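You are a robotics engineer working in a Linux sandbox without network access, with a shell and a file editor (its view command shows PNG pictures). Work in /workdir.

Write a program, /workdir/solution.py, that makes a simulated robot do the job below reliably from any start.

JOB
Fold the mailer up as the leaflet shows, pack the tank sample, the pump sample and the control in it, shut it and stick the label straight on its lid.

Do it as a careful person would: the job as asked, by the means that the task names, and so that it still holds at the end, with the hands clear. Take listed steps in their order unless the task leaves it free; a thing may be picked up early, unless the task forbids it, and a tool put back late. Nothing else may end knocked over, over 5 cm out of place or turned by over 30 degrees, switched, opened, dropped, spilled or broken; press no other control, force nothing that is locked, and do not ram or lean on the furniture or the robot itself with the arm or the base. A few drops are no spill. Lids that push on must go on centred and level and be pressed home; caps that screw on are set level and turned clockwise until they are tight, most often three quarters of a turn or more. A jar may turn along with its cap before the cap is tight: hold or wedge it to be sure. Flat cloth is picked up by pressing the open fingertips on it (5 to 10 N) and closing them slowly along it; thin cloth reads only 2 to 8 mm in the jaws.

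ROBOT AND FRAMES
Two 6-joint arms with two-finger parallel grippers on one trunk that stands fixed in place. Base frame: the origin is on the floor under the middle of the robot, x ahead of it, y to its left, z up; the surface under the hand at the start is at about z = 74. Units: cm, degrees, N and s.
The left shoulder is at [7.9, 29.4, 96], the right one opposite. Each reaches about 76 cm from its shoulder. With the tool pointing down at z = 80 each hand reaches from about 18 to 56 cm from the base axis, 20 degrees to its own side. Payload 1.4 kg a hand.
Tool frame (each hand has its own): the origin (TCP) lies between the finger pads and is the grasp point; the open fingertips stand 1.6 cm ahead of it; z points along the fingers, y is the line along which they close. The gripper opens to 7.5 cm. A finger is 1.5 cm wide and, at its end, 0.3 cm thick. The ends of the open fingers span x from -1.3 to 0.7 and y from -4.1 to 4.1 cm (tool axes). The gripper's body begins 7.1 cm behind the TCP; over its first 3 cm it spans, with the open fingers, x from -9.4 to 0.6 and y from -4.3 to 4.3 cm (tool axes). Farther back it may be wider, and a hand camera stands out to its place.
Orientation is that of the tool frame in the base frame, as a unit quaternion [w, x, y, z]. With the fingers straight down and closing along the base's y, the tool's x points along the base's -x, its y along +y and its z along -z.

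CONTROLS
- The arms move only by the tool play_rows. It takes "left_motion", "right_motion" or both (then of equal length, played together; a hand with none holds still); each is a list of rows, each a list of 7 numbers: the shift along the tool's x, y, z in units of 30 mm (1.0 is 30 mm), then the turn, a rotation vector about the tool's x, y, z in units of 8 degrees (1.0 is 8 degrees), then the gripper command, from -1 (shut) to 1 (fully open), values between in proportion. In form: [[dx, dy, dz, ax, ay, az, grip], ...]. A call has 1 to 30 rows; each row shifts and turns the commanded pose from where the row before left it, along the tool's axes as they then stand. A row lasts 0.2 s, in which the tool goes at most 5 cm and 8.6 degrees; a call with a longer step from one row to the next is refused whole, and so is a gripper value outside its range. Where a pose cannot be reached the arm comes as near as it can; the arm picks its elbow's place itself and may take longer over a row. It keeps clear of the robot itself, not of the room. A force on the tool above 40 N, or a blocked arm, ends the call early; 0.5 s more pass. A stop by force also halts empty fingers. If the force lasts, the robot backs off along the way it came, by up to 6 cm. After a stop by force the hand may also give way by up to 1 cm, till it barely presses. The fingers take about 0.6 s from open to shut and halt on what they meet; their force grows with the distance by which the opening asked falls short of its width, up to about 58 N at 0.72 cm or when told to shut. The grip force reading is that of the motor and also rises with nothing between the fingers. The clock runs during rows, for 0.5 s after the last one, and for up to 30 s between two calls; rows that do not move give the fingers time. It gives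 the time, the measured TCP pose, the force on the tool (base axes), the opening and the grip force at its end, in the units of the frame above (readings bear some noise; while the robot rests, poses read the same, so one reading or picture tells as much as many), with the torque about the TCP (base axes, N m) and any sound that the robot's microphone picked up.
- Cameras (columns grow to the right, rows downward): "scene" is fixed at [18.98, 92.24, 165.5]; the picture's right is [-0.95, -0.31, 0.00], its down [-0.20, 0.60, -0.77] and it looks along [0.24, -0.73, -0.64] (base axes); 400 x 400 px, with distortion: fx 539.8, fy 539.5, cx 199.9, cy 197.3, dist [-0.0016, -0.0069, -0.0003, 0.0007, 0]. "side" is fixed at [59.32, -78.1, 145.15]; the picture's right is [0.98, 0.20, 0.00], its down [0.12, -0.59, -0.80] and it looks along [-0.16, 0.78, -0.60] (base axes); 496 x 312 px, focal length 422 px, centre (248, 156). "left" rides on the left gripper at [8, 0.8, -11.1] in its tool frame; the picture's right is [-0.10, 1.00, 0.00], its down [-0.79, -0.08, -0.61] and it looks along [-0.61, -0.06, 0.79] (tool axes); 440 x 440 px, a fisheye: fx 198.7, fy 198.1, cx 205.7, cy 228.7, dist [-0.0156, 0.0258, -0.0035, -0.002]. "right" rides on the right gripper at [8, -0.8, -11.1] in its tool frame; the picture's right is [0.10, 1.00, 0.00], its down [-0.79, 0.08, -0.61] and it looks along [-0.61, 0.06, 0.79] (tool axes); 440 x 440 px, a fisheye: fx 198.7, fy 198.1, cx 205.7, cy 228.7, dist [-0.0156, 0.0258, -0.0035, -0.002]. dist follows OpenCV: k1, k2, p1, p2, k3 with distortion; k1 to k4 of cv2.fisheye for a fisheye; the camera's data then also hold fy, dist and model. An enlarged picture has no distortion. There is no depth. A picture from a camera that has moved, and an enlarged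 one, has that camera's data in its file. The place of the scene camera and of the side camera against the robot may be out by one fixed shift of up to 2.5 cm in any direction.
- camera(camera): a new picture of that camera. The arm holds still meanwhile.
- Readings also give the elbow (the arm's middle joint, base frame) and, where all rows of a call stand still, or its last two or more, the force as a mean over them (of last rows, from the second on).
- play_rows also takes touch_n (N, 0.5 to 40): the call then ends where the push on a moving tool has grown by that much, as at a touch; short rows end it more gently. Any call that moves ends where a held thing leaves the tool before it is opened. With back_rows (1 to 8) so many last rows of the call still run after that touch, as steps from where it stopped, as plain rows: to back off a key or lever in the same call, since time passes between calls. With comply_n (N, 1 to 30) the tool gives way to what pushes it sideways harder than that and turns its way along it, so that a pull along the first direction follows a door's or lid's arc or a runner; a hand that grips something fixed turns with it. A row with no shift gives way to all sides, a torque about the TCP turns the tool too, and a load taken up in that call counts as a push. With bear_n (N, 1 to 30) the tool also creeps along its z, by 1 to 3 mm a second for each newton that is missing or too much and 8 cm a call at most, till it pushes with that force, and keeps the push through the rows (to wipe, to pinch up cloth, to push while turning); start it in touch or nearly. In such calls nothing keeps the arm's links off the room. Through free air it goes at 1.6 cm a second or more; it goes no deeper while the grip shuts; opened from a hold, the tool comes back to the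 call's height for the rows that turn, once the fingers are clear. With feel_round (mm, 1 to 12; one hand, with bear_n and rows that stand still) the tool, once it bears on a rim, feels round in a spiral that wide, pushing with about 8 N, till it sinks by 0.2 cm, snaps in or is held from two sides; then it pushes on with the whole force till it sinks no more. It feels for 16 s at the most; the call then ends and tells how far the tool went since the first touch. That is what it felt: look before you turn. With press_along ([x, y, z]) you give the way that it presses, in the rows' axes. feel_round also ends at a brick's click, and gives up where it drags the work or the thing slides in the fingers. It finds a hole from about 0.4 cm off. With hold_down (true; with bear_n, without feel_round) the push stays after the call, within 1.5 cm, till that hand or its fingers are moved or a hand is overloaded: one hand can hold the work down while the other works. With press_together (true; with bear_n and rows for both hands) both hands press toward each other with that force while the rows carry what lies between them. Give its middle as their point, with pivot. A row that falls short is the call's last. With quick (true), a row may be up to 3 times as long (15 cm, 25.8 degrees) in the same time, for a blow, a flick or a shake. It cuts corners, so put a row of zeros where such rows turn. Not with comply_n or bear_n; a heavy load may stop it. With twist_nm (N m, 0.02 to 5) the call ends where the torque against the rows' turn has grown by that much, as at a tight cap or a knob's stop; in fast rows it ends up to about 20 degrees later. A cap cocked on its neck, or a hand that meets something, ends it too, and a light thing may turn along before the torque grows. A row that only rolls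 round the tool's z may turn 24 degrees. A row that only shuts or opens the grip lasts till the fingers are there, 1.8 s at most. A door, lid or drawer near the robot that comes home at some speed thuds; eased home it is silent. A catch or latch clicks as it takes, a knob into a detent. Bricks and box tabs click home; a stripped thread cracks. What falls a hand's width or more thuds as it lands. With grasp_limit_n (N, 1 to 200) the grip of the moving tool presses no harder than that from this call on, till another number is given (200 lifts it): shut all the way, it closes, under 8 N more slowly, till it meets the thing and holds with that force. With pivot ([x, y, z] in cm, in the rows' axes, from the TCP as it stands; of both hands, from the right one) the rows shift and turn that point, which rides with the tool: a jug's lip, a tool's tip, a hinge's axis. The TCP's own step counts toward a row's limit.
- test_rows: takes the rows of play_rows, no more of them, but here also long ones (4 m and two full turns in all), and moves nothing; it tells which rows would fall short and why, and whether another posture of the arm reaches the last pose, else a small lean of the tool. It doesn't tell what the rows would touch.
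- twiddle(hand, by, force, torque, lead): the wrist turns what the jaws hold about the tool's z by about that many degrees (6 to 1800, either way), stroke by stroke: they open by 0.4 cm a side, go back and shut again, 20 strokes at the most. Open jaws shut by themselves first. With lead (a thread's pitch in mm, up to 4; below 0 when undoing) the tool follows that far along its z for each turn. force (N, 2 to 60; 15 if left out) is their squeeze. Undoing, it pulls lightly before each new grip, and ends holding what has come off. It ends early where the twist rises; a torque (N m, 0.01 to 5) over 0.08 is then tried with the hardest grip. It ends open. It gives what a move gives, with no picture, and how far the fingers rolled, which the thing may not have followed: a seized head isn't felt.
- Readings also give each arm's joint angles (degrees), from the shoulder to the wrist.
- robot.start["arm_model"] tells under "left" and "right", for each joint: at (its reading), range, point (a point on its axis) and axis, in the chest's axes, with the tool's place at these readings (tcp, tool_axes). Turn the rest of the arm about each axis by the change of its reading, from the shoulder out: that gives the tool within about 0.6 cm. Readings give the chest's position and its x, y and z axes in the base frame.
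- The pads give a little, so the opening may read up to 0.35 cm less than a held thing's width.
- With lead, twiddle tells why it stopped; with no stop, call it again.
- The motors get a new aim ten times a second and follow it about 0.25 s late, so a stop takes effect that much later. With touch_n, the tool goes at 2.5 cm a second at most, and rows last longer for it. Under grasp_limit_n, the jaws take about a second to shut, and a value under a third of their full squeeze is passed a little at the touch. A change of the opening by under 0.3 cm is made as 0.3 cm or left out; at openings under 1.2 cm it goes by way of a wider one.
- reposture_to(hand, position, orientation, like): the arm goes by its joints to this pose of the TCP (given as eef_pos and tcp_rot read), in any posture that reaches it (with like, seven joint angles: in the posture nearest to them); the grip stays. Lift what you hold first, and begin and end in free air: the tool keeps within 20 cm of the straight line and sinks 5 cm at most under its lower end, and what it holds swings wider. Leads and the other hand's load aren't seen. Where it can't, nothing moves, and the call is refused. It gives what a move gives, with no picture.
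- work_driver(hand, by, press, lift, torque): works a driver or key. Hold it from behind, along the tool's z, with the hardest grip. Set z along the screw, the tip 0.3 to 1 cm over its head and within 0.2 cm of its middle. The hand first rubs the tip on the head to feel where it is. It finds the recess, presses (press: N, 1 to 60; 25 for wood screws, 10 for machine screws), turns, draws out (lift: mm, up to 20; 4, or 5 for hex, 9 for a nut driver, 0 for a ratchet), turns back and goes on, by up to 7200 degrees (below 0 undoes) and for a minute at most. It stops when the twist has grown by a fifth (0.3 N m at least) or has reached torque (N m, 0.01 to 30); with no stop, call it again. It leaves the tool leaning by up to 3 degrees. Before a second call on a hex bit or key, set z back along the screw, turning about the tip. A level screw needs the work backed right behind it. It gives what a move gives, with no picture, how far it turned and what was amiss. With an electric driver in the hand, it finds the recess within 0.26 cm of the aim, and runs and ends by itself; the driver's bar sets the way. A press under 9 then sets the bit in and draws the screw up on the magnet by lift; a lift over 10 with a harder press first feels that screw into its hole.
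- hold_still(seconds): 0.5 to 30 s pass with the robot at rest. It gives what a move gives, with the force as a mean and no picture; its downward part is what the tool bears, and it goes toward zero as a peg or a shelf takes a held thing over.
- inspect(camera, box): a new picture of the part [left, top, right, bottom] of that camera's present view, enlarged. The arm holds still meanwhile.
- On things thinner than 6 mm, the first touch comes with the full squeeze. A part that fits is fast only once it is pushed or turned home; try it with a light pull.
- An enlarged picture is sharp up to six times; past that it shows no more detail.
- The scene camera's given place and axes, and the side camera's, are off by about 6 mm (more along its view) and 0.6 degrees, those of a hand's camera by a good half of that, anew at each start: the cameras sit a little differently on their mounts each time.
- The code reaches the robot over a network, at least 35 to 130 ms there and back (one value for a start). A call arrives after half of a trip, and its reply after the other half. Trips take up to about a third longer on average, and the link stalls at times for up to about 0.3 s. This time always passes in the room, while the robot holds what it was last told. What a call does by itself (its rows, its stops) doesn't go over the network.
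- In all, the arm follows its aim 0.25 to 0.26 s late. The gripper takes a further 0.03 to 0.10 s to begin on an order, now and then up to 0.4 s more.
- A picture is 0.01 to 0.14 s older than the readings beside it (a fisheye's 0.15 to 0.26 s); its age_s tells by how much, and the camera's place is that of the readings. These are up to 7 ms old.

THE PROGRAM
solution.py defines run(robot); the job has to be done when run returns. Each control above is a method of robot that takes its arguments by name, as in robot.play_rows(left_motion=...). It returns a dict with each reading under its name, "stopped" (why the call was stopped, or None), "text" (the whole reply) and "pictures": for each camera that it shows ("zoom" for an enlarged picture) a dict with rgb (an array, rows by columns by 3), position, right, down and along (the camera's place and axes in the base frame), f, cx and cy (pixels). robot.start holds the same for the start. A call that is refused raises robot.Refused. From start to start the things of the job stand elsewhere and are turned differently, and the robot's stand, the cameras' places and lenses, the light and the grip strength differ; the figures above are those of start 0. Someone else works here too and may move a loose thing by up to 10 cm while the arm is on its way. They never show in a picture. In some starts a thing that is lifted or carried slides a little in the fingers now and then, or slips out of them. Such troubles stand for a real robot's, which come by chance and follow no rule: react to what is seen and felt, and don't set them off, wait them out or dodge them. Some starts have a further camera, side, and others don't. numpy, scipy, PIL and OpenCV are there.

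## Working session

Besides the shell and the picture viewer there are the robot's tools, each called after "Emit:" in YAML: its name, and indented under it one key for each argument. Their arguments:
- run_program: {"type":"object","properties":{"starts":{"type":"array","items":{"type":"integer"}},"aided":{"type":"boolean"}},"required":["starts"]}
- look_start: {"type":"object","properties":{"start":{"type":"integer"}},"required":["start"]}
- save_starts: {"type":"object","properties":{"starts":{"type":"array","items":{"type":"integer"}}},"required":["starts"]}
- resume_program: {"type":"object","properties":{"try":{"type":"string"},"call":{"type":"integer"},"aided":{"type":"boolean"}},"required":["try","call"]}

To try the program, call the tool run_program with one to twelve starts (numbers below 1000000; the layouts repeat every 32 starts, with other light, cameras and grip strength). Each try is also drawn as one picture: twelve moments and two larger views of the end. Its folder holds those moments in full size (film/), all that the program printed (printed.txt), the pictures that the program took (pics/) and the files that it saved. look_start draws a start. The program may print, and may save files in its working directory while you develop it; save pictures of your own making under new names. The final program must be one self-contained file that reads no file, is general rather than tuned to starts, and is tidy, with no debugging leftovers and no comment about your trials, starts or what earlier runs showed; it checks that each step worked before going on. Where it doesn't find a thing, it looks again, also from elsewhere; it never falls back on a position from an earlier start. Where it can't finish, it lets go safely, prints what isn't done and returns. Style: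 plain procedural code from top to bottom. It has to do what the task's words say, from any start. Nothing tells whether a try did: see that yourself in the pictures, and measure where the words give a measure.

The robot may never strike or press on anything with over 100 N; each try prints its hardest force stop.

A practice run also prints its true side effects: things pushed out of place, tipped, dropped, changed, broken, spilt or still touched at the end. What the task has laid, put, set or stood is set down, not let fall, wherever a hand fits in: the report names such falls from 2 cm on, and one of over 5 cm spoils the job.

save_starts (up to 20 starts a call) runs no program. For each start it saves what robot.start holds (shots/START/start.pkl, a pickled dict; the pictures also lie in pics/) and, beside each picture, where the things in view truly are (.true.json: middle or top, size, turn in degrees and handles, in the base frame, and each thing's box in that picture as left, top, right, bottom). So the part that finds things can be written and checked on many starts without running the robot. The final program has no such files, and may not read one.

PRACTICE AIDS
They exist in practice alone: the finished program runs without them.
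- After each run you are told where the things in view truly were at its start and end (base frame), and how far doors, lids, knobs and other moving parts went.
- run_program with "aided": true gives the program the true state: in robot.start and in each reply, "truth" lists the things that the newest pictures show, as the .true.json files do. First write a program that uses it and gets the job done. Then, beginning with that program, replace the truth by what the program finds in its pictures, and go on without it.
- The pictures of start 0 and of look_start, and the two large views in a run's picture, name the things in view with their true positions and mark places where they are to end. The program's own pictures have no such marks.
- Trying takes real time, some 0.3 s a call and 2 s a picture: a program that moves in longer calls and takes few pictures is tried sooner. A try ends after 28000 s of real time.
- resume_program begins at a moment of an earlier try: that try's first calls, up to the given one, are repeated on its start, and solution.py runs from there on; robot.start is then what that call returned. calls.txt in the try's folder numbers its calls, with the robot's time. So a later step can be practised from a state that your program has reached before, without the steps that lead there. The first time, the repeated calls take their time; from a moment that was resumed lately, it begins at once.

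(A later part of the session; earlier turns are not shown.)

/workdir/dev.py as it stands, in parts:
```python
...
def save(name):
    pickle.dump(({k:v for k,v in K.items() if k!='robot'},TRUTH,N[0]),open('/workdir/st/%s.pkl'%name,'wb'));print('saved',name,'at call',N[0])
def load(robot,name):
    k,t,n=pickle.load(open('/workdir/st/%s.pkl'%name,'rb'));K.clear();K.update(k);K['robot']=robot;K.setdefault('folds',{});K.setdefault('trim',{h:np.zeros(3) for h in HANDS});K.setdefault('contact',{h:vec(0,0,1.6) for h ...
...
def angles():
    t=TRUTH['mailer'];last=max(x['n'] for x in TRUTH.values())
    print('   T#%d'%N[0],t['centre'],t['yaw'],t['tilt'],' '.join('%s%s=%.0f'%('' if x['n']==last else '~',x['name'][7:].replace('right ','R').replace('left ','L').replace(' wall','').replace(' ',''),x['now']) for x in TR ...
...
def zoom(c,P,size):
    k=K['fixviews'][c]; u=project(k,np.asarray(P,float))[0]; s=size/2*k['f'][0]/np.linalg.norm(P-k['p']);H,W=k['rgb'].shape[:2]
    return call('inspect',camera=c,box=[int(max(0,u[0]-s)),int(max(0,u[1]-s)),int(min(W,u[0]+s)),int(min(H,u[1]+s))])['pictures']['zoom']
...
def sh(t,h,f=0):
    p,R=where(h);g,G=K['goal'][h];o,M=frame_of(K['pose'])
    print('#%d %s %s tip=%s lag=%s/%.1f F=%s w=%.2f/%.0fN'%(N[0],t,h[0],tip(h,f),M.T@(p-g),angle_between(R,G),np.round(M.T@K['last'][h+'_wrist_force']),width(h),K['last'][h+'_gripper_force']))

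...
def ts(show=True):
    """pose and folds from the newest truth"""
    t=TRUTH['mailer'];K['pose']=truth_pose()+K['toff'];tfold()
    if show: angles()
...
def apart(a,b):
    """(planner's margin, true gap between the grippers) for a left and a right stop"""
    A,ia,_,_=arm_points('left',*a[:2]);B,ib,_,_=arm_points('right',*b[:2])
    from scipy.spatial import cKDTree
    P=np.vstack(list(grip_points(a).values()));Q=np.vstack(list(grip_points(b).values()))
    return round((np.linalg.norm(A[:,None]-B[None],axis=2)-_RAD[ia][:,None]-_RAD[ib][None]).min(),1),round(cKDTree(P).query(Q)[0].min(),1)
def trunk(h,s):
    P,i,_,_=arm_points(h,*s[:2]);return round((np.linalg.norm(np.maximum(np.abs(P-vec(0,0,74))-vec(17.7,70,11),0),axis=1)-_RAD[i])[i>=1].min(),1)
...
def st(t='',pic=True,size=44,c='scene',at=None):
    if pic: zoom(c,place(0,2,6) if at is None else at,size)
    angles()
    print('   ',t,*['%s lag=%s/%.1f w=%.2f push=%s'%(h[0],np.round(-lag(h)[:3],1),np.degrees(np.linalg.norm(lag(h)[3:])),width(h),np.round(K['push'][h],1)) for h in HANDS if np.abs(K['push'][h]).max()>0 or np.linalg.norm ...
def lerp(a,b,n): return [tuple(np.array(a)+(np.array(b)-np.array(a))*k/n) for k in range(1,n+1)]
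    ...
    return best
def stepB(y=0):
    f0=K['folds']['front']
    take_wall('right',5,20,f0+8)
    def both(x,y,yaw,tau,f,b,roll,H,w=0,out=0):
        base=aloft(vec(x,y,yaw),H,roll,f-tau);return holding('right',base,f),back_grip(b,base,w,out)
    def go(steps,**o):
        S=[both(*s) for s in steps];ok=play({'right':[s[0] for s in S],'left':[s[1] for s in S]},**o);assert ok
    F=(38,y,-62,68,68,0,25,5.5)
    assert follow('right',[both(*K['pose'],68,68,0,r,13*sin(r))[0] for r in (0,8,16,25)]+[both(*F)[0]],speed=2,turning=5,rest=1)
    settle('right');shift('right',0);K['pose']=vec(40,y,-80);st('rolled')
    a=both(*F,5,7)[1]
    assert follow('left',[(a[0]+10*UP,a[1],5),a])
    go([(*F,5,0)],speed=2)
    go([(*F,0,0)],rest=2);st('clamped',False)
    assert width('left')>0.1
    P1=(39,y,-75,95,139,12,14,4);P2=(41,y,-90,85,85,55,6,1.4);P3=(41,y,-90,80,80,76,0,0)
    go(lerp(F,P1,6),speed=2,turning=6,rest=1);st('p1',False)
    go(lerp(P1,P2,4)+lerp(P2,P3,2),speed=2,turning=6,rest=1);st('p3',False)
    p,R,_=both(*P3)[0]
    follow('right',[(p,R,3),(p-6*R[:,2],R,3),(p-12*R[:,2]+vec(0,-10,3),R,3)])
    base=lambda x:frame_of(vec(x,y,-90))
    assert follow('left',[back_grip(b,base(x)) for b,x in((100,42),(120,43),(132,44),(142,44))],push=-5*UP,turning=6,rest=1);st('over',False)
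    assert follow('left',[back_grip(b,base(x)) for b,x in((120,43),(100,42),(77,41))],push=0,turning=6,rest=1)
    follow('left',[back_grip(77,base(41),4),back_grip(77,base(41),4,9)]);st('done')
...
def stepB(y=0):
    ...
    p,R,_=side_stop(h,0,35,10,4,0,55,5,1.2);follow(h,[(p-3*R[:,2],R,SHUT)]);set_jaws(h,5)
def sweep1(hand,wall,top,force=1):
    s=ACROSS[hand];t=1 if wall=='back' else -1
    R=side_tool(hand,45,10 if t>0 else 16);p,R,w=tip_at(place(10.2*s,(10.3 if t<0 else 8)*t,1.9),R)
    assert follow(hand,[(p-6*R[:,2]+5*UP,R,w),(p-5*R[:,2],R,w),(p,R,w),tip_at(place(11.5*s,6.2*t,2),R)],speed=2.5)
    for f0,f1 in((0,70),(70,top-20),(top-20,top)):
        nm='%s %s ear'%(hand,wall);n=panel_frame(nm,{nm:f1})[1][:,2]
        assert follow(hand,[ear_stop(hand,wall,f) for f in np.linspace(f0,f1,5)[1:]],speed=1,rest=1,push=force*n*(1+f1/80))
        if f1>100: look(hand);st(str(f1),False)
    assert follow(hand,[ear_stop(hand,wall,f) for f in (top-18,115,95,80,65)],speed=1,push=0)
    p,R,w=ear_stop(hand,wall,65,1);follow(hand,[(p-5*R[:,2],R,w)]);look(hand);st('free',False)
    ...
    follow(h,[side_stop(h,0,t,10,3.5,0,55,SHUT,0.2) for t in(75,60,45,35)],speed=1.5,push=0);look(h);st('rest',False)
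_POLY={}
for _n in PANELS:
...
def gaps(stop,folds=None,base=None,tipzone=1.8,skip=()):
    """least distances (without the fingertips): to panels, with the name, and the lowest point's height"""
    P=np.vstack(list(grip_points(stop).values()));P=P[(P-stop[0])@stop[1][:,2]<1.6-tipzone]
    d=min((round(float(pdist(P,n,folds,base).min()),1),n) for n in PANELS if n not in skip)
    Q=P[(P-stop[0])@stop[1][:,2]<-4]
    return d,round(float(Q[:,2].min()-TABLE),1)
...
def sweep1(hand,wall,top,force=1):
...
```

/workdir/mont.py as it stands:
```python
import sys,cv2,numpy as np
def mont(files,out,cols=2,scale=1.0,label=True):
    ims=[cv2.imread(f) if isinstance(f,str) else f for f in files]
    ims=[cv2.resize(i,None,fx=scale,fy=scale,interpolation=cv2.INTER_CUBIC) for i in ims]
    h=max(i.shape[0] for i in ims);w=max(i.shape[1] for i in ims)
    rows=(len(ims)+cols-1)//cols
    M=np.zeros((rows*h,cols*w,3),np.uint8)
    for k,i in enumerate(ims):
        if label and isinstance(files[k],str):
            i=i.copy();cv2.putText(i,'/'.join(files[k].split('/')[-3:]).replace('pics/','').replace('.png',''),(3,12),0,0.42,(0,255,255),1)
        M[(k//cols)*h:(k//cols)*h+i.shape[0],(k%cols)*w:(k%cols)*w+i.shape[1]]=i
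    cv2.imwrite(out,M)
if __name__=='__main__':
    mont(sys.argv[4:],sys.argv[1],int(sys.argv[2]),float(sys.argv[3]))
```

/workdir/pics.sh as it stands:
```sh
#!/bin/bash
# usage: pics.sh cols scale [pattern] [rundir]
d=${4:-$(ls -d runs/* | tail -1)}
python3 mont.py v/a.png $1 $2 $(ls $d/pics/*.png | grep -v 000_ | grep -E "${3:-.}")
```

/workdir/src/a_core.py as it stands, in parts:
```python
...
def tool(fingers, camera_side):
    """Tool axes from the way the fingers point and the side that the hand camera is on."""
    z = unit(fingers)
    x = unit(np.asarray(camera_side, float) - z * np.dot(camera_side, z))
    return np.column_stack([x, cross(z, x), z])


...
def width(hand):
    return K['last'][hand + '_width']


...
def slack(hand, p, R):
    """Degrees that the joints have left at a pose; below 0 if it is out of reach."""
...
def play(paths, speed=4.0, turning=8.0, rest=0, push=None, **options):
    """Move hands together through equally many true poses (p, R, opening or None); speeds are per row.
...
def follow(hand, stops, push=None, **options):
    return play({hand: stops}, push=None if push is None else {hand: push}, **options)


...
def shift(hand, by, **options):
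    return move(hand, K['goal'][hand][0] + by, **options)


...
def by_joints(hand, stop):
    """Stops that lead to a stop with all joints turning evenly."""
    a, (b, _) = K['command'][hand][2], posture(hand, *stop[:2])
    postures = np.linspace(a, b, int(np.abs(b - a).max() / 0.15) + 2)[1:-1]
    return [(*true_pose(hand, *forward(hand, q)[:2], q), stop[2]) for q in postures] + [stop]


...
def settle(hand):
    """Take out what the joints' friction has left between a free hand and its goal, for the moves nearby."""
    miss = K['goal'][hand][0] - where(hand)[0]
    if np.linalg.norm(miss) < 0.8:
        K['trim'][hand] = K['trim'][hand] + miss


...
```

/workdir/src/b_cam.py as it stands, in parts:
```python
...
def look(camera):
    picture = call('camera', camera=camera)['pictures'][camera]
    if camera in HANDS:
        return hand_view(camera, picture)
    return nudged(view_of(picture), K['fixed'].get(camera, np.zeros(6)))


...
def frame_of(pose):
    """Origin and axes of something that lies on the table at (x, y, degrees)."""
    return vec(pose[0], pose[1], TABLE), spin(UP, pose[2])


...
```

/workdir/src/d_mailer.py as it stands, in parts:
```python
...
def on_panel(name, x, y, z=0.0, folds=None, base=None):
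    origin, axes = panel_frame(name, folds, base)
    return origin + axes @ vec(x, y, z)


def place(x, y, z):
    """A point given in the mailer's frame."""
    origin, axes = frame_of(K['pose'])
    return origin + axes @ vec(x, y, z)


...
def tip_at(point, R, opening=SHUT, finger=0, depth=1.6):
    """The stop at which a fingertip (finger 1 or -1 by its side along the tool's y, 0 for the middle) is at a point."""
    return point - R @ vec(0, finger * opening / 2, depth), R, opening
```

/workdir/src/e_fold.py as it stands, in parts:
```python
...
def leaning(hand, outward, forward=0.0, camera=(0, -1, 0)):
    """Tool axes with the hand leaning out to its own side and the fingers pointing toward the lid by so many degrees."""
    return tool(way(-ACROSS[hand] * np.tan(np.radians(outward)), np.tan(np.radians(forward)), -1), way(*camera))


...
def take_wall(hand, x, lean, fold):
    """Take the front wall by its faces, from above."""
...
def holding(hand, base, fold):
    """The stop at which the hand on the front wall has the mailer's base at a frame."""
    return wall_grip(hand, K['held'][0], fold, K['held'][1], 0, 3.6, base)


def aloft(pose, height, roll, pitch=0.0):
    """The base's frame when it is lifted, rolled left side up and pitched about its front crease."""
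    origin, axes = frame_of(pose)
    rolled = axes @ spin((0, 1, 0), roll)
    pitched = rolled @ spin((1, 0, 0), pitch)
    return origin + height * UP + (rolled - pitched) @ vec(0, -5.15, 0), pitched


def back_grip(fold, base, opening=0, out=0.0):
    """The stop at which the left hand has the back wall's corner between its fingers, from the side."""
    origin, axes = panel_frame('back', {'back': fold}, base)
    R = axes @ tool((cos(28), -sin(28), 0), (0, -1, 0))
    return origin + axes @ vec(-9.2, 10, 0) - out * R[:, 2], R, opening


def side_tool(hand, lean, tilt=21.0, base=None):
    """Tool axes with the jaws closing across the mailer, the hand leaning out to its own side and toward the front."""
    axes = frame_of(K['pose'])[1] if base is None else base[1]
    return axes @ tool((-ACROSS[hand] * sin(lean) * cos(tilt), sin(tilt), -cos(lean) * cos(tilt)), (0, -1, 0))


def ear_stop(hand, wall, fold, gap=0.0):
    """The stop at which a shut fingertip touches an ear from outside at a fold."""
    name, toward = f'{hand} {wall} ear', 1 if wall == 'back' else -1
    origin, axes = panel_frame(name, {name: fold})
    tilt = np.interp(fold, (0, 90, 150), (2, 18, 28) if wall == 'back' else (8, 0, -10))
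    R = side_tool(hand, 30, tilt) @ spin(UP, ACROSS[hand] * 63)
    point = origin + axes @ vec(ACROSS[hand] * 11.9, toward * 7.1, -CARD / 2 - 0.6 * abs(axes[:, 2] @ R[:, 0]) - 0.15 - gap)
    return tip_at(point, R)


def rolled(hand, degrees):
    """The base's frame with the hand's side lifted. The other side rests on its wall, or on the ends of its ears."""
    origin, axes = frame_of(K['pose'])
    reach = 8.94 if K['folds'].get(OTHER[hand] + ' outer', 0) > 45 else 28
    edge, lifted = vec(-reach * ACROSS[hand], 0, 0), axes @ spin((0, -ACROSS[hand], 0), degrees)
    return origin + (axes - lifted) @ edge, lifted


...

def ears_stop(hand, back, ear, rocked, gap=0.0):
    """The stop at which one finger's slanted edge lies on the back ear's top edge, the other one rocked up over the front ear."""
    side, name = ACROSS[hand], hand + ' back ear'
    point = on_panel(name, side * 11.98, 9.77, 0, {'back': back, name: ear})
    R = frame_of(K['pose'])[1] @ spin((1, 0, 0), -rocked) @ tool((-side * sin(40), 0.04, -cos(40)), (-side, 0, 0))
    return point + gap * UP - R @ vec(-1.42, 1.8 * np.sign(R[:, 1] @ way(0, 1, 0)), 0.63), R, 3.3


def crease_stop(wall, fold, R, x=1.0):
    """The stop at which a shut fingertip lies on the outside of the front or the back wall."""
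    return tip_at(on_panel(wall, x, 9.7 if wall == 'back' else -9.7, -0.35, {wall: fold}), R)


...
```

View /workdir/v/a.png

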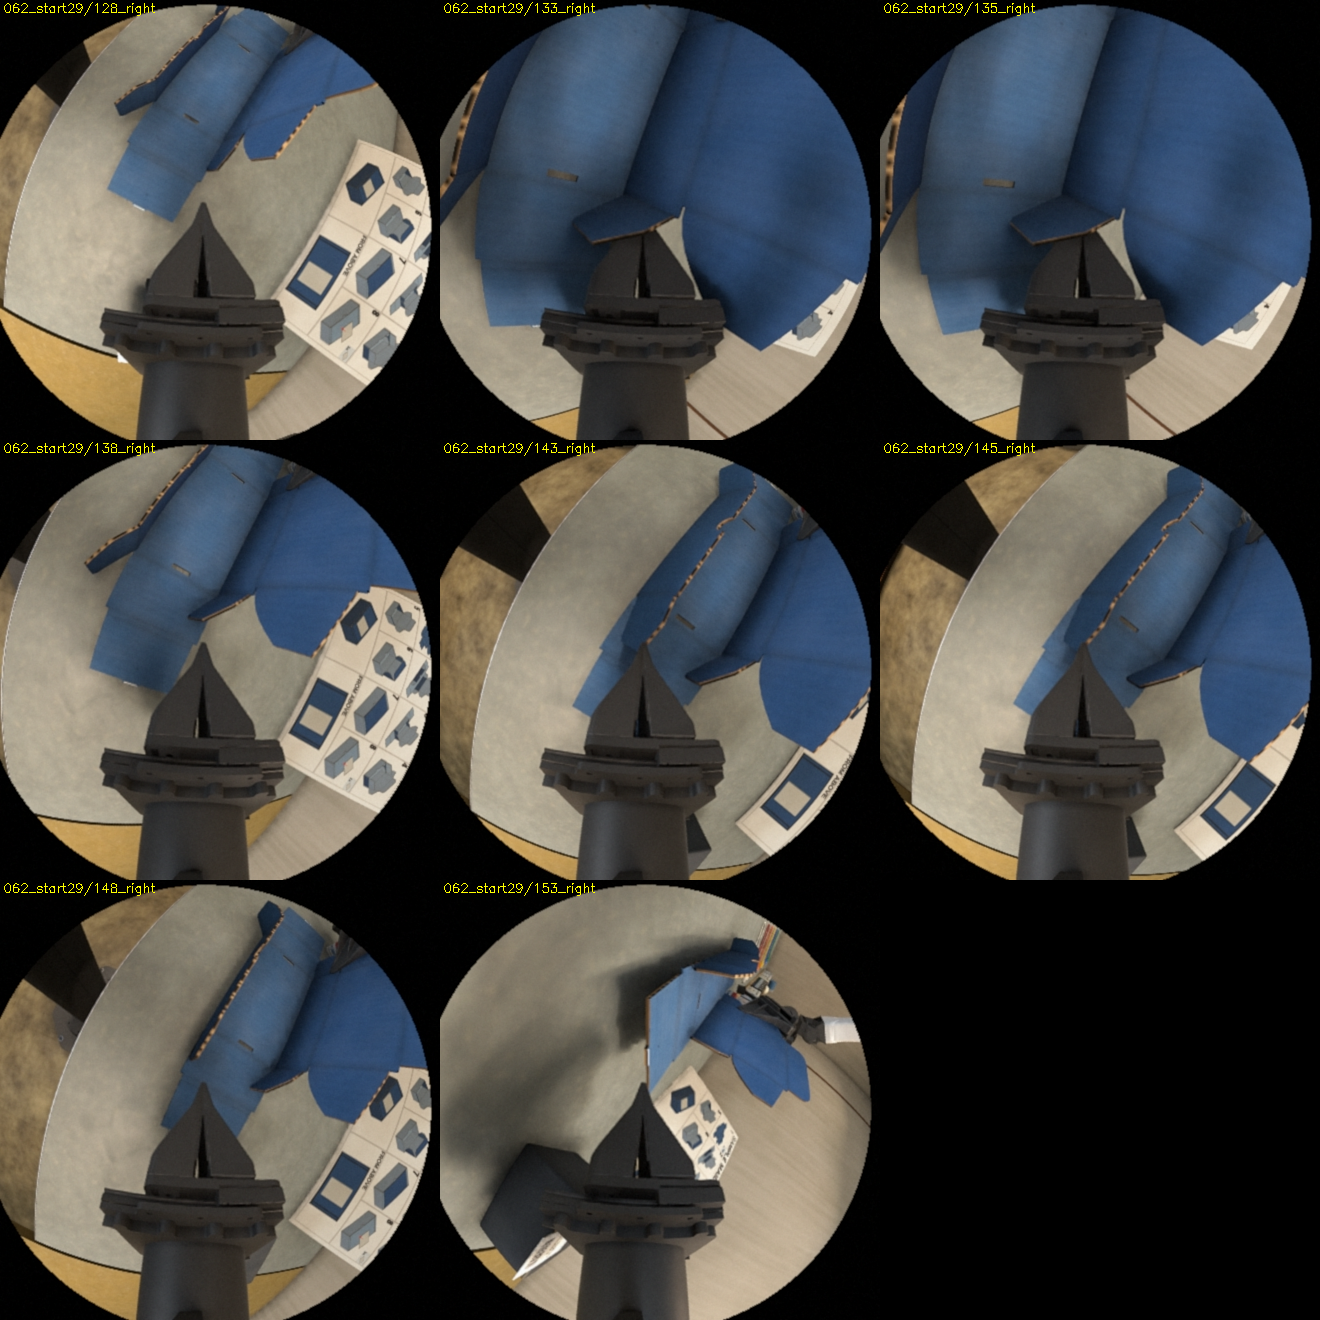

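```bash
cd /workdir; cat > t.py <<'E'
from dev import *
load(None,'pried');print(K['folds'],K['pose'],K['toff'],K['goal'])
K['pose']=vec(42,0,-90);base=frame_of(K['pose'])
def presser(h,lean,fwd):
    s=ACROSS[h];return tool(way(-s*np.tan(np.radians(lean)),np.tan(np.radians(fwd)),-1),way(s,0,0))
def pin(h,lean,x):
    s=ACROSS[h];return tip_at(place(s*x,0,CARD),presser(h,lean,0),7)
for lean,x in((22,16.2),(22,18.5),(28,17.5),(33,16.5)):
    p=pin('left',lean,x);print('pin',lean,x,round(slack('left',*p[:2])),[gaps(p,{'back':b,'front':40},skip=('left inner','left outer','left top')) for b in(95,110,125,140,160)])
p=pin('left',28,17.5)
for lean,fwd in((25,0),(25,-12),(35,-15),(15,0)):
  for b in(162,140,120,105,95):
    s=crease_stop('back',b,presser('right',lean,fwd),2)
    print('back',lean,fwd,b,round(slack('right',*s[:2])),gaps(s,{'back':b,'front':40}),apart(p,s),apart(back_grip(140,base),s) if b==140 else '')
for lean,fwd in((25,10),(15,15),(25,25)):
  for f in(35,60,90,120,140,160):
    s=crease_stop('front',f,presser('right',lean,fwd),1)
    print('front',lean,fwd,f,round(slack('right',*s[:2])),gaps(s,{'back':95,'front':f}),apart(p,s),trunk('right',s))
E
python3 t.py
```

```text
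{'front': 50.7, 'back': -0.0, 'lid': -0.0, 'left front ear': 0.0, 'left back ear': 0.0, 'left outer': 0.1, 'left top': -0.1, 'left inner': -0.0, 'right front ear': 0.0, 'right back ear': 0.2, 'right outer': 0.2, 'right top': -0.1, 'right inner': -0.0, 'right wing': 0.0} [41.7 -6.98 -90.17] [-0.9 -0.18 -0.17] {'left': (array([24.93, 40.13, 97.98]), array([[-0.96, 0.29, 0],
       [0.29, 0.96, -0],
       [-0, -0, -1]])), 'right': (array([33.63, -10.66, 84.86]), array([[-0, -0.96, -0.27],
       [-1, 0, 0],
       [0, 0.27, -0.96]]))}
pin 22 16.2 44 [((0.0, 'left wing'), 5.4), ((0.0, 'left wing'), 5.4), ((0.2, 'left wing'), 5.4), ((0.4, 'left wing'), 5.4), ((1.9, 'left wing'), 5.4)]
pin 22 18.5 40 [((0.5, 'left wing'), 5.4), ((0.4, 'left wing'), 5.4), ((0.9, 'left wing'), 5.4), ((2.5, 'left wing'), 5.4), ((4.1, 'left wing'), 5.4)]
pin 28 17.5 40 [((0.7, 'left wing'), 5.0), ((0.7, 'left wing'), 5.0), ((1.5, 'left wing'), 5.0), ((2.5, 'left wing'), 5.0), ((3.6, 'left wing'), 5.0)]
pin 33 16.5 39 [((0.8, 'left wing'), 4.7), ((0.8, 'left wing'), 4.7), ((1.8, 'left wing'), 4.7), ((2.3, 'left wing'), 4.7), ((3.0, 'left wing'), 4.7)]
back 25 0 162 59 ((1.6, 'back'), 6.8) (np.float64(11.8), np.float64(10.5)) 
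back 25 0 140 59 ((1.1, 'back'), 8.2) (np.float64(12.1), np.float64(10.8)) (np.float64(9.5), np.float64(8.6))
back 25 0 120 55 ((0.2, 'lid'), 9.2) (np.float64(12.4), np.float64(11.1)) 
back 25 0 105 52 ((0.0, 'lid'), 9.5) (np.float64(12.6), np.float64(11.2)) 
back 25 0 95 51 ((0.0, 'lid'), 9.6) (np.float64(12.8), np.float64(11.2)) 
back 25 -12 162 43 ((1.8, 'back'), 6.4) (np.float64(11.8), np.float64(10.4)) 
back 25 -12 140 39 ((1.4, 'back'), 7.8) (np.float64(12.2), np.float64(10.6)) (np.float64(9.6), np.float64(8.8))
back 25 -12 120 34 ((0.8, 'lid'), 8.7) (np.float64(12.7), np.float64(11.0)) 
back 25 -12 105 31 ((0.0, 'lid'), 9.1) (np.float64(13.0), np.float64(11.2)) 
back 25 -12 95 28 ((0.0, 'lid'), 9.2) (np.float64(13.3), np.float64(11.3)) 
back 35 -15 162 43 ((1.6, 'back'), 5.7) (np.float64(14.0), np.float64(12.5)) 
back 35 -15 140 43 ((1.2, 'back'), 7.1) (np.float64(14.3), np.float64(12.8)) (np.float64(9.8), np.float64(9.1))
back 35 -15 120 40 ((0.8, 'back'), 8.0) (np.float64(14.7), np.float64(13.1)) 
back 35 -15 105 36 ((0.0, 'lid'), 8.4) (np.float64(15.1), np.float64(13.3)) 
back 35 -15 95 34 ((0.0, 'lid'), 8.5) (np.float64(15.3), np.float64(13.4)) 
back 15 0 162 52 ((1.7, 'back'), 7.2) (np.float64(9.6), np.float64(8.5)) 
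back 15 0 140 48 ((1.2, 'back'), 8.7) (np.float64(9.9), np.float64(8.6)) (np.float64(9.2), np.float64(6.6))
back 15 0 120 44 ((0.5, 'lid'), 9.6) (np.float64(10.2), np.float64(8.9)) 
back 15 0 105 41 ((0.0, 'lid'), 10.0) (np.float64(10.5), np.float64(9.0)) 
back 15 0 95 40 ((0.0, 'lid'), 10.1) (np.float64(10.7), np.float64(9.0)) 
front 25 10 35 40 ((0.4, 'front'), 7.0) (np.float64(14.0), np.float64(10.0)) 9.1
front 25 10 60 43 ((0.4, 'front'), 8.5) (np.float64(13.6), np.float64(10.2)) 11.0
front 25 10 90 48 ((0.5, 'front'), 9.3) (np.float64(13.0), np.float64(10.4)) 13.4
front 25 10 120 53 ((0.9, 'front'), 8.8) (np.float64(12.1), np.float64(10.0)) 15.4
front 25 10 140 55 ((1.3, 'front'), 7.9) (np.float64(11.5), np.float64(9.7)) 16.4
front 25 10 160 57 ((1.7, 'front'), 6.6) (np.float64(11.1), np.float64(9.4)) 16.9
front 15 15 35 46 ((0.6, 'front'), 7.2) (np.float64(12.7), np.float64(8.2)) 8.0
front 15 15 60 49 ((0.5, 'front'), 8.7) (np.float64(12.2), np.float64(8.2)) 9.8
front 15 15 90 53 ((0.7, 'front'), 9.5) (np.float64(11.3), np.float64(8.2)) 12.2
front 15 15 120 58 ((1.2, 'front'), 9.0) (np.float64(10.3), np.float64(7.8)) 14.3
front 15 15 140 60 ((1.6, 'front'), 8.1) (np.float64(9.6), np.float64(7.5)) 15.2
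front 15 15 160 61 ((1.9, 'front'), 6.8) (np.float64(9.1), np.float64(7.4)) 15.6
front 25 25 35 31 ((0.4, 'front'), 6.3) (np.float64(15.4), np.float64(10.9)) 5.8
front 25 25 60 33 ((0.5, 'front'), 7.7) (np.float64(14.8), np.float64(10.7)) 7.7
front 25 25 90 37 ((0.7, 'front'), 8.5) (np.float64(13.7), np.float64(10.4)) 10.1
front 25 25 120 41 ((1.2, 'front'), 8.1) (np.float64(12.6), np.float64(9.8)) 11.9
front 25 25 140 43 ((1.6, 'front'), 7.2) (np.float64(12.0), np.float64(9.3)) 12.6
front 25 25 160 44 ((1.8, 'front'), 5.8) (np.float64(11.5), np.float64(9.1)) 13.0
```

```bash
cd /workdir; python3 - <<'E'
import re
s=open('src/e_fold.py').read()
a=s.index('def ears_stop(');
s=s[:a]+'''def upright_tool(hand, outward, forward=0.0):
    """Tool axes with the jaws closing from front to back and the camera on the hand's own side."""
    return leaning(hand, outward, forward, (ACROSS[hand], 0, 0))


def crease_stop(wall, fold, R, x=1.0):
    """The stop at which a shut fingertip lies on the outside of the front or the back wall."""
    return tip_at(on_panel(wall, x, 9.7 if wall == 'back' else -9.7, -0.35, {wall: fold}), R)


def press_crease(hand, wall, R, x):
    """Press a wall that lies well over the base right down, so that it stands when it has sprung back."""
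    inward = way(0, 1 if wall == 'front' else -1, 0)
    for fold, force, slant in ((142, 10, 30), (150, 18, 24), (158, 24, 17), (163, 28, 12)):
        follow(hand, [crease_stop(wall, fold, R, x)], speed=0.6, push=force * (sin(slant) * inward - cos(slant) * UP), rest=3)
        look(hand);sh('press',hand);angles()
    follow(hand, [crease_stop(wall, 145, R, x)], speed=1, push=2 * inward - 3 * UP)


def pin_side(hand):
    """Hold the mailer to the table with both open fingers on the hand's flat side wall."""
    side = ACROSS[hand]
    R, spot = upright_tool(hand, 30), place(side * 17.5, 0, CARD)
    follow(hand, by_joints(hand, tip_at(spot + 6 * UP + way(side * 3, 0, 0), R, 7)) + [tip_at(spot + UP, R, 7)])
    follow(hand, [tip_at(spot, R, 7)], speed=0.5)
    shift(hand, 0, push=-20 * UP)


def raise_back_wall(site):
    """Tip the blank up by its front wall, take the back wall from the side and lay it over the base."""
    def both(x, yaw, front, back, roll, height, opening=0, out=0):
        base = aloft(site + (x, 0, yaw), height, roll)
        return holding('right', base, front), back_grip(back, base, opening, out)

    def together(steps, **options):
        stops = [both(*step) for step in steps]
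        assert play({'right': [s[0] for s in stops], 'left': [s[1] for s in stops]}, **options)

    take_wall('right', 5, 20, K['folds']['front'] + 8)
    assert follow('right', [holding('right', None, fold) for fold in (85, 108)], turning=6, push=-6 * UP, rest=1);look('right');angles()
    assert follow('right', [holding('right', None, 66)], turning=6, push=0)
    tipped, nearly, down = (-3, 28, 66, 0, 25, 5.5), (-1, 4, 66, 52, 6, 1.4), (0, 0, 66, 76, 0, 0)
    assert follow('right', [both(-3, 28, 66, 0, roll, 13 * sin(roll))[0] for roll in (0, 8, 16, 25)], speed=2, turning=5, rest=1)
    settle('right')
    shift('right', 0)
    K['pose'] = site + (-1, 0, 10);st('rolled')
    p, R, _ = both(*tipped, 5, 7)[1]
    assert follow('left', by_joints('left', (p + 10 * UP, R, 5)) + [(p, R, 5)])
    together([(*tipped, 5, 0)], speed=2)
    together([(*tipped, 0, 0)], rest=2);st('clamped',False)
    assert width('left') > 0.1
    together(lerp(tipped, nearly, 5) + lerp(nearly, down, 2), speed=2, turning=6, rest=1)
    K['pose'] = site
    p, R, _ = both(*down)[0]
    follow('right', [(p, R, 3), (p - 6 * R[:, 2], R, 3), (p - 6 * R[:, 2] + way(14, 0, 3), R, 3)])
    assert follow('left', [back_grip(fold, frame_of(site)) for fold in (95, 115, 130, 138)], push=5 * way(0, -0.5, -1), turning=6, rest=1)
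'''
# the sweep with the camera to the front
a=s.index('def ear_stop(');b=s.index('def rolled(')
s=s[:a]+'''def ear_stop(hand, wall, fold, gap=0.0, standing=90.0):
    """The stop at which a shut fingertip touches an ear from outside at a fold."""
    name, toward = f'{hand} {wall} ear', 1 if wall == 'back' else -1
    R = side_tool(hand, 45, np.interp(fold, (30, 120), (10, 28) if wall == 'back' else (30, 8)))
    return tip_at(on_panel(name, ACROSS[hand] * 12.0, toward * 7.4, -CARD / 2 - 0.2 - gap, {name: fold, wall: standing}), R)


'''+s[b:]
s=s.replace("> 45 else 28","> 45 else 13.5")
open('src/e_fold.py','w').write(s)
# trim dev.py of the obsolete experiments
d=open('dev.py').read()
a=d.index('def stepB(y=0):');b=d.index('_POLY={}');c=d.index('def sweep1(hand,wall,top,force=1):',b)
open('old_dev.py','w').write(d)
d=d[:a]+d[b:c]+'''
def refit(*cams):
    for c in cams:
        if c in HANDS: look(c)
        else: zoom(c,place(0,2,6),44)
    ts()
'''
open('dev.py','w').write(d)
E
cat > solution.py <<'E'
import sys; sys.path.insert(0,'/workdir')
from dev import *
def run(robot):
    load(robot,'pried');h,o='right','left';refit(h)
    raise_back_wall(vec(41,-2,-90));refit('scene');save('over')
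    R=upright_tool(h,25,-5)
    p,_,_=crease_stop('back',136,R,2)
    assert follow(h,by_joints(h,(p+way(18,0,14),R,SHUT))+[(p+way(3,0,12),R,SHUT),(p+2*UP,R,SHUT)])
    follow(h,[crease_stop('back',136,R,2)],speed=1,push=4*way(0,-0.5,-1),rest=1)
    p,G=K['goal'][o];follow(o,[(p,G,1.5)],push=0,rest=1);follow(o,[(p-8*G[:,2],G,1.5)]);refit(h)
    pin_side(o);save('pinned')
    press_crease(h,'back',R,2)
    follow(h,[crease_stop('back',f,upright_tool(h,25,np.interp(f,(105,130),(-15,-5))),2) for f in(135,120,105,92)],speed=1.5,push=0)
    shift(h,way(0,4,2));shift(h,way(16,0,3));refit(h,'scene');save('backup')
E

```

```text
(no output)
```

Emit:
resume_program:
  try: "030_start29"
  call: 58
  aided: true

```text
start 29: the program ran to its end; ended at 146 s after 39 calls; force stops 0; side effects: lab box left inner is still touched; picture: runs/063_start29/film.png
truly, at the start (base frame, cm): mailer middle [39.6, -6.9, 74.1], turned -90.0 degrees; tank sample middle [58.1, 24.5, 75.7], turned -67.0 degrees; mailer inside top [40.0, -6.9, 74.3], turned -90.0 degrees; pump sample middle [47.1, 17.0, 75.7], turned -46.0 degrees; control middle [58.3, 9.7, 75.7], turned 124.0 degrees; label middle [48.1, -35.8, 81.5], turned -74.0 degrees; mailer right outer wall middle [39.6, -18.6, 74.1], turned to -0.0 degrees (shut 90.0, open 0.0); mailer right front ear middle [31.7, -17.6, 74.1], turned to -0.0 degrees (shut 90.0, open 0.0); mailer right wall top middle [39.6, -21.9, 74.1], turned to -0.0 degrees (shut 90.0, open 0.0); red lead middle [38.4, 56.0, 74.2]; mailer right inner wall middle [39.6, -25.0, 74.1], turned to -0.0 degrees (shut 90.0, open 0.0); white lead middle [38.4, 44.0, 74.2]; mailer front wall middle [31.6, -6.9, 74.1], turned to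 0.0 degrees (shut 90.0, open 0.0); mailer right back ear middle [47.5, -17.6, 74.1], turned to 0.0 degrees (shut 90.0, open 0.0); mailer back wall middle [47.7, -6.9, 74.1], turned to -0.0 degrees (shut 90.0, open 0.0); red plug middle [50.4, 53.8, 74.6], turned -90.0 degrees
truly, at the end (base frame, cm): mailer middle [40.3, -2.7, 74.1], turned -91.0 degrees; tank sample middle [58.1, 24.5, 75.7], turned -67.0 degrees; mailer inside top [40.7, -2.7, 74.3], turned -91.0 degrees; pump sample middle [48.2, 17.9, 75.7], turned -57.0 degrees; control middle [55.6, 16.6, 75.7], turned 64.0 degrees; label middle [48.1, -35.8, 81.5], turned -74.0 degrees; mailer left inner wall middle [40.8, 15.4, 74.2], turned to 0.3 degrees (shut 90.0, open 0.0); mailer left outer wall middle [40.6, 9.1, 74.2], turned to 0.0 degrees (shut 90.0, open 0.0); mailer left back ear middle [46.5, 7.8, 76.9], turned to -17.4 degrees (shut 90.0, open 0.0); mailer right lid wing middle [45.7, -12.6, 85.0], turned to 1.2 degrees (shut 90.0, open 0.0); mailer left front ear middle [33.8, 8.2, 76.4], turned to 0.0 degrees (shut 90.0, open 0.0); mailer right back ear middle [46.0, -13.5, 76.9], turned to -17.4 degrees (shut 90.0, open 0.0); mailer left lid wing middle [46.2, 7.0, 85.0], turned to 0.6 degrees (shut 90.0, open 0.0); mailer right inner wall middle [39.8, -20.8, 74.3], turned to 1.1 degrees (shut 90.0, open 0.0); mailer right wall top middle [39.9, -17.7, 74.2], turned to 1.0 degrees (shut 90.0, open 0.0); label feeder middle [52.3, -34.6, 77.7], turned -74.0 degrees
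truly, parts that move: mailer right outer wall turns from 90 (shut) to 0 (open) degrees: -0 at the start, -0 to 2.7 on the way, 0.1 at the end; mailer right front ear turns from 90 (shut) to 0 (open) degrees: -0 at the start, -0.8 to 0.2 on the way, -0.8 at the end; mailer right wall top turns from 90 (shut) to 0 (open) degrees: -0 at the start, -0.1 to 11.7 on the way, 1 at the end; mailer right inner wall turns from 90 (shut) to 0 (open) degrees: -0 at the start, -0 to 9.2 on the way, 1.1 at the end; mailer front wall turns from 90 (shut) to 0 (open) degrees: 0 at the start, 0 to 106.8 on the way, 54.5 at the end; mailer right back ear turns from 90 (shut) to 0 (open) degrees: 0 at the start, -38.8 to 1.4 on the way, -17.4 at the end; mailer back wall turns from 90 (shut) to 0 (open) degrees: -0 at the start, -1 to 150.9 on the way, 87.3 at the end; mailer left front ear turns from 90 (shut) to 0 (open) degrees: 0 at the start, 0 to 0 on the way, 0 at the end
   T#59 [42.6, -6.8, 74.2] -90.0 0 front=51
   T#64 [42.9, -6.7, 74.1] -90.0 0 front=107
   T#68 [39.9, -1.9, 79.7] -61.0 23 Router=3 Rwalltop=11 Rinner=9 front=64 Rbackear=1
    rolled r lag=[0.8 0 0.3]/2.5 w=0.20 push=[0 0 0 0 0 0]
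   T#71 [39.9, -2.1, 79.6] -61.0 22 Router=3 Rwalltop=12 ~Rinner=9 front=65 ~Rbackear=1 Lbackear=3 lid=-2 Llidwing=2
    clamped l lag=[0.2 0.5 -0.1]/0.7 w=0.23 push=[0 0 0 0 0 0] r lag=[0.8 -0.2 0.2]/2.4 w=0.20 push=[0 0 0 0 0 0]
   T#75 [40.8, -2.8, 74.1] -90.0 0 ~Rwalltop=12 ~Rinner=1 front=55 ~Rbackear=1 back=136 Rlidwing=1 Llidwing=1
saved over at call 75
   T#80 [40.8, -2.8, 74.1] -90.0 0 ~Rwalltop=12 ~Rinner=1 front=55 Rbackear=-2 back=136 Lbackear=-2 Rlidwing=1
saved pinned at call 83
#85 press r tip=[1.92 1.14 3.14] lag=[-0.08 -0.59 -0.1]/1.9 F=[0 4 11] w=0.00/37N
   T#85 [40.7, -2.8, 74.1] -91.0 0 ~Rwalltop=12 ~Rinner=1 front=54 Rbackear=-8 back=141 Lbackear=-8 Rlidwing=1
#87 press r tip=[1.93 0.46 2.38] lag=[-0.07 -0.85 -0.36]/3.0 F=[1 5 22] w=0.00/38N
   T#87 [40.7, -2.8, 74.1] -91.0 0 ~Rwalltop=12 ~Rinner=1 front=54 Rbackear=-20 back=147 Lbackear=-20 Rlidwing=1
#89 press r tip=[2.03 0.06 1.45] lag=[0.01 -0.91 -0.74]/4.4 F=[4 2 32] w=0.00/37N
   T#89 [40.7, -2.8, 74.1] -91.0 0 ~Rwalltop=12 ~Rinner=1 front=54 Rbackear=-33 back=151 Lbackear=-33 Rlidwing=1
   ! 90 stopped in row 3 (right hand): the arm was blocked (hand on something outside); the commanded pose is now the measured one
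#91 press r tip=[1.89 0.99 2.75] lag=[0 0 0]/0.0 F=[3 -1 5] w=0.00/38N
   T#91 [40.6, -2.7, 74.1] -91.0 0 ~Rwalltop=12 ~Rinner=1 front=54 Rbackear=-38 back=149 Lbackear=-38 Rlidwing=1
   T#97 [40.3, -2.7, 74.1] -91.0 0 Rwalltop=1 Rinner=1 ~front=54 Rbackear=-17 ~back=87 Lbackear=-17 Rlidwing=1
saved backup at call 97
```

```bash
cd /workdir; ./pics.sh 3 1.0; grep press runs/050_start29/printed.txt -A1 | head -20
```

```text
#68 press r tip=[1.53 -2.71 2.84] lag=[0.49 -0.78 -0.47]/2.4 F=[0 -5 6] w=0.00/36N
   T#68 [42.8, -6.9, 74.1] -88.0 0 Rfrontear=-3 front=136 Lfrontear=-3
#70 press r tip=[1.6 -2.38 2.27] lag=[0.55 -0.81 -0.62]/2.7 F=[1 -8 14] w=0.00/35N
   T#70 [42.8, -6.9, 74.1] -88.0 0 Rfrontear=-19 front=144 Lfrontear=-19
#72 press r tip=[1.57 -2.03 1.47] lag=[0.51 -0.87 -0.74]/3.9 F=[0 -6 20] w=0.00/35N
   T#72 [42.8, -6.9, 74.1] -88.0 0 Rfrontear=-57 front=156 Lfrontear=-57
```

View /workdir/v/a.png

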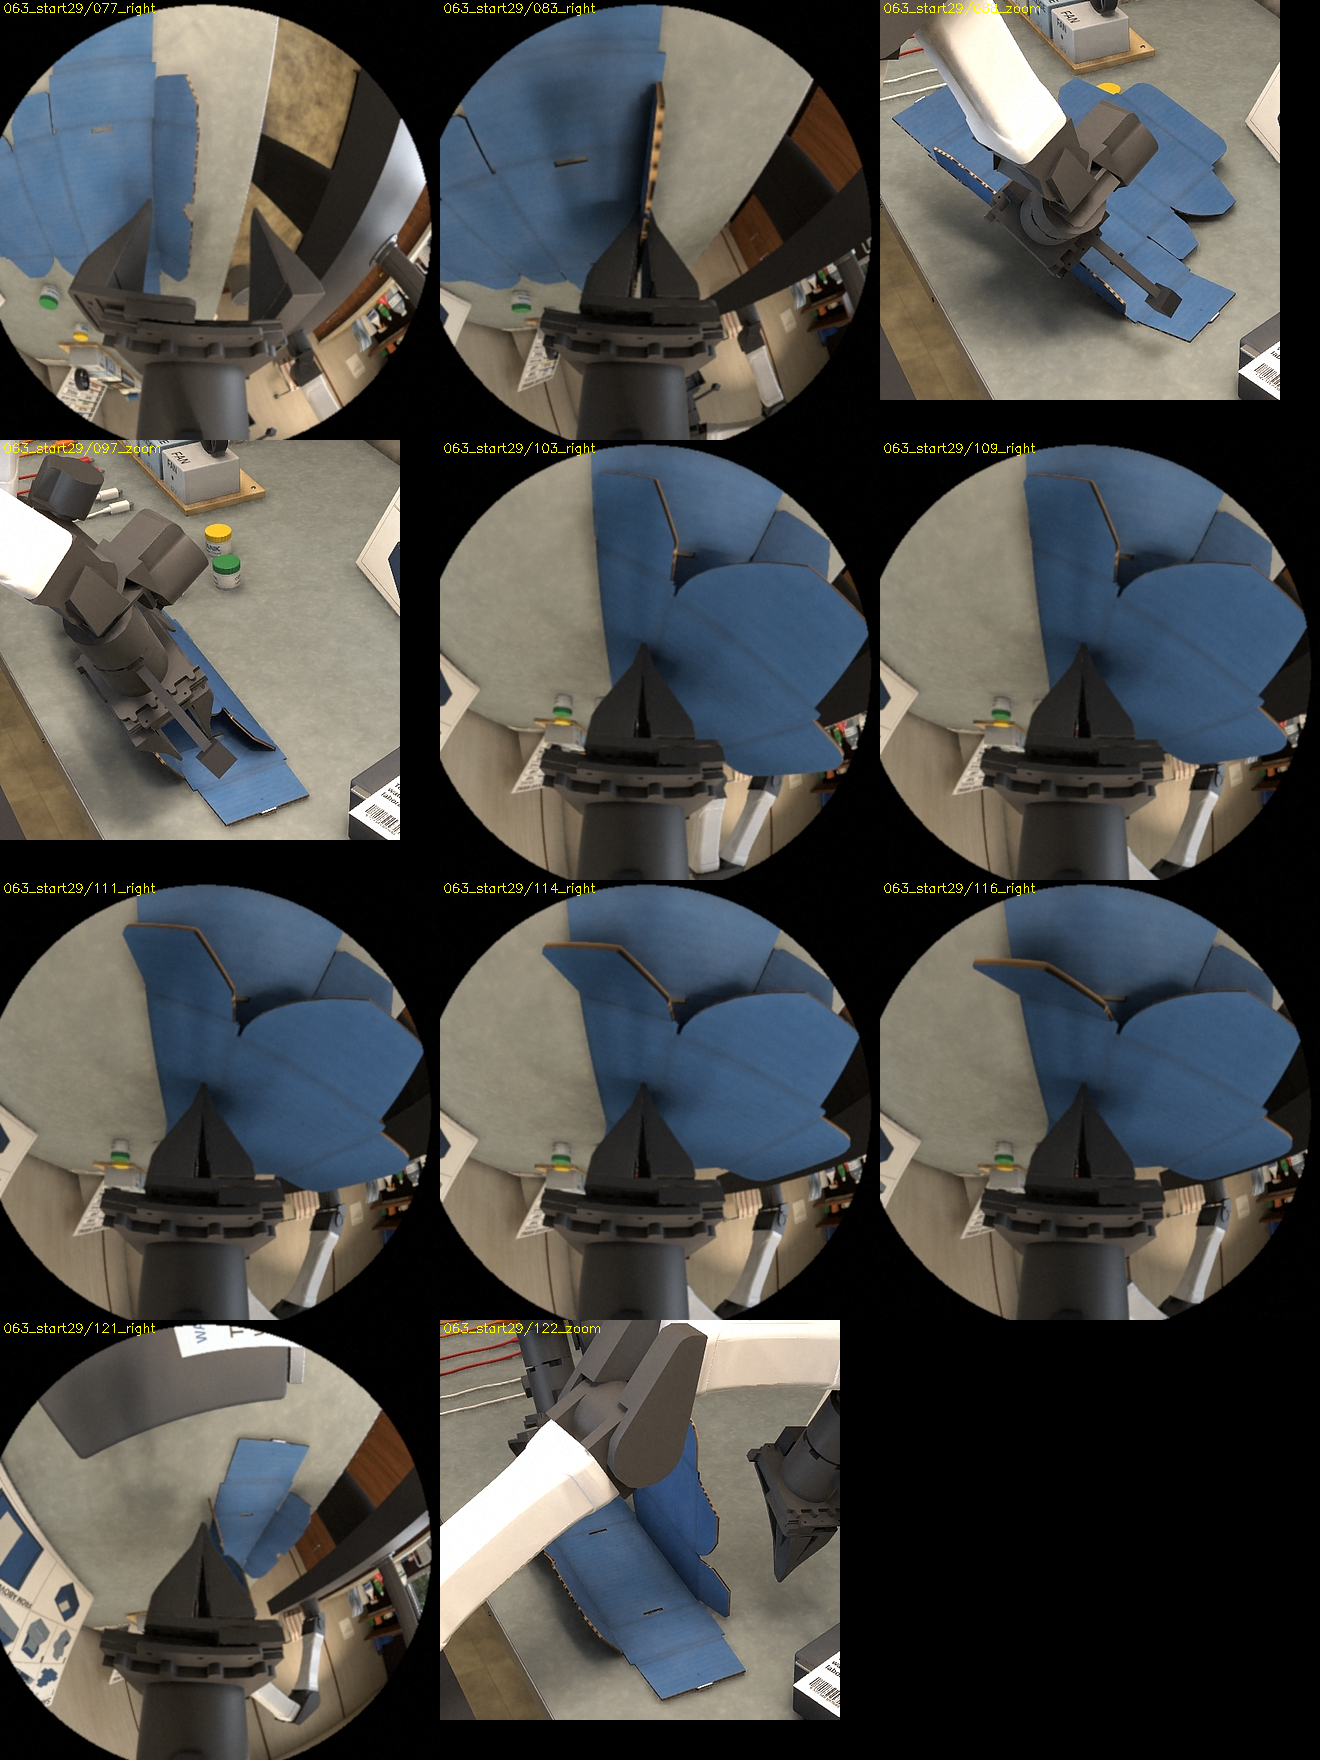

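```bash
cd /workdir; cat > solution.py <<'E'
import sys; sys.path.insert(0,'/workdir')
from dev import *
def run(robot):
    load(robot,'over');h,o='right','left'
    R={k:upright_tool(k,35,-3) for k in HANDS}
    def on(k,f): return crease_stop('back',f,R[k],5.5*ACROSS[k])
    def come(k):
        p=on(k,136)[0];s=ACROSS[k]
        assert follow(k,by_joints(k,(p+way(14*s,0,13),R[k],SHUT))+[(p+way(3*s,0,9),R[k],SHUT),(p+2*UP,R[k],SHUT)])
        follow(k,[on(k,136)],speed=1,push=3*way(0,-0.5,-1),rest=1)
    come(h)
    p,G=K['goal'][o];follow(o,[(p,G,1.5)],push=0,rest=1);follow(o,[(p-8*G[:,2],G,1.5)]);refit(h)
    come(o);print(apart(on('left',160),on('right',160)))
    for fold, force, slant in ((145, 10, 22), (154, 17, 18), (162, 22, 12)):
        play({k:[on(k,fold)] for k in HANDS},speed=0.6,push={k:force*way(0,-sin(slant),-cos(slant)) for k in HANDS},rest=3)
        look(h);sh('press',h);sh('press',o);angles()
    play({k:[on(k,145)] for k in HANDS},speed=1,push={k:way(0,-1,-3) for k in HANDS})
    shift(o,2*UP,push=0);shift(o,way(-12,0,8));refit(h)
    pin_side(o);save('pinned')
    follow(h,[crease_stop('back',f,upright_tool(h,35,np.interp(f,(105,130),(-15,-3))),5.5) for f in(135,120,105,92)],speed=1.5,push=0)
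    shift(h,way(0,4,2));shift(h,way(12,0,3))
    f0=K['folds']['front'];F=lambda f:crease_stop('front',f,upright_tool(h,25,np.interp(f,(50,90),(28,10))),2)
    p,G,_=F(f0-12)
    follow(h,[(place(20,0,14),G,SHUT),(p+way(8,-3,6),G,SHUT),(p+way(0,-2,1),G,SHUT)]);refit(h);save('backup')
    for a,b in ((f0-12,75),(85,110),(120,135)):
        follow(h,[F(t) for t in np.linspace(a,b,5)],speed=1,push=4*way(0,sin(b),cos(b)))
    for fold, force, slant in ((142, 10, 32), (150, 18, 27), (158, 23, 18)):
        follow(h,[F(fold)],speed=0.6,push=force*way(0,sin(slant),-cos(slant)),rest=3);look(h);sh('press',h);angles()
    follow(h,[F(140)],speed=1,push=way(0,2,-3))
    follow(h,[F(t) for t in np.linspace(130,80,5)]+[tip_at(place(2,-7.5,10),F(80)[1])],speed=1.5,push=0);refit(h,'scene');save('walls')
E

```

```text
(no output)
```

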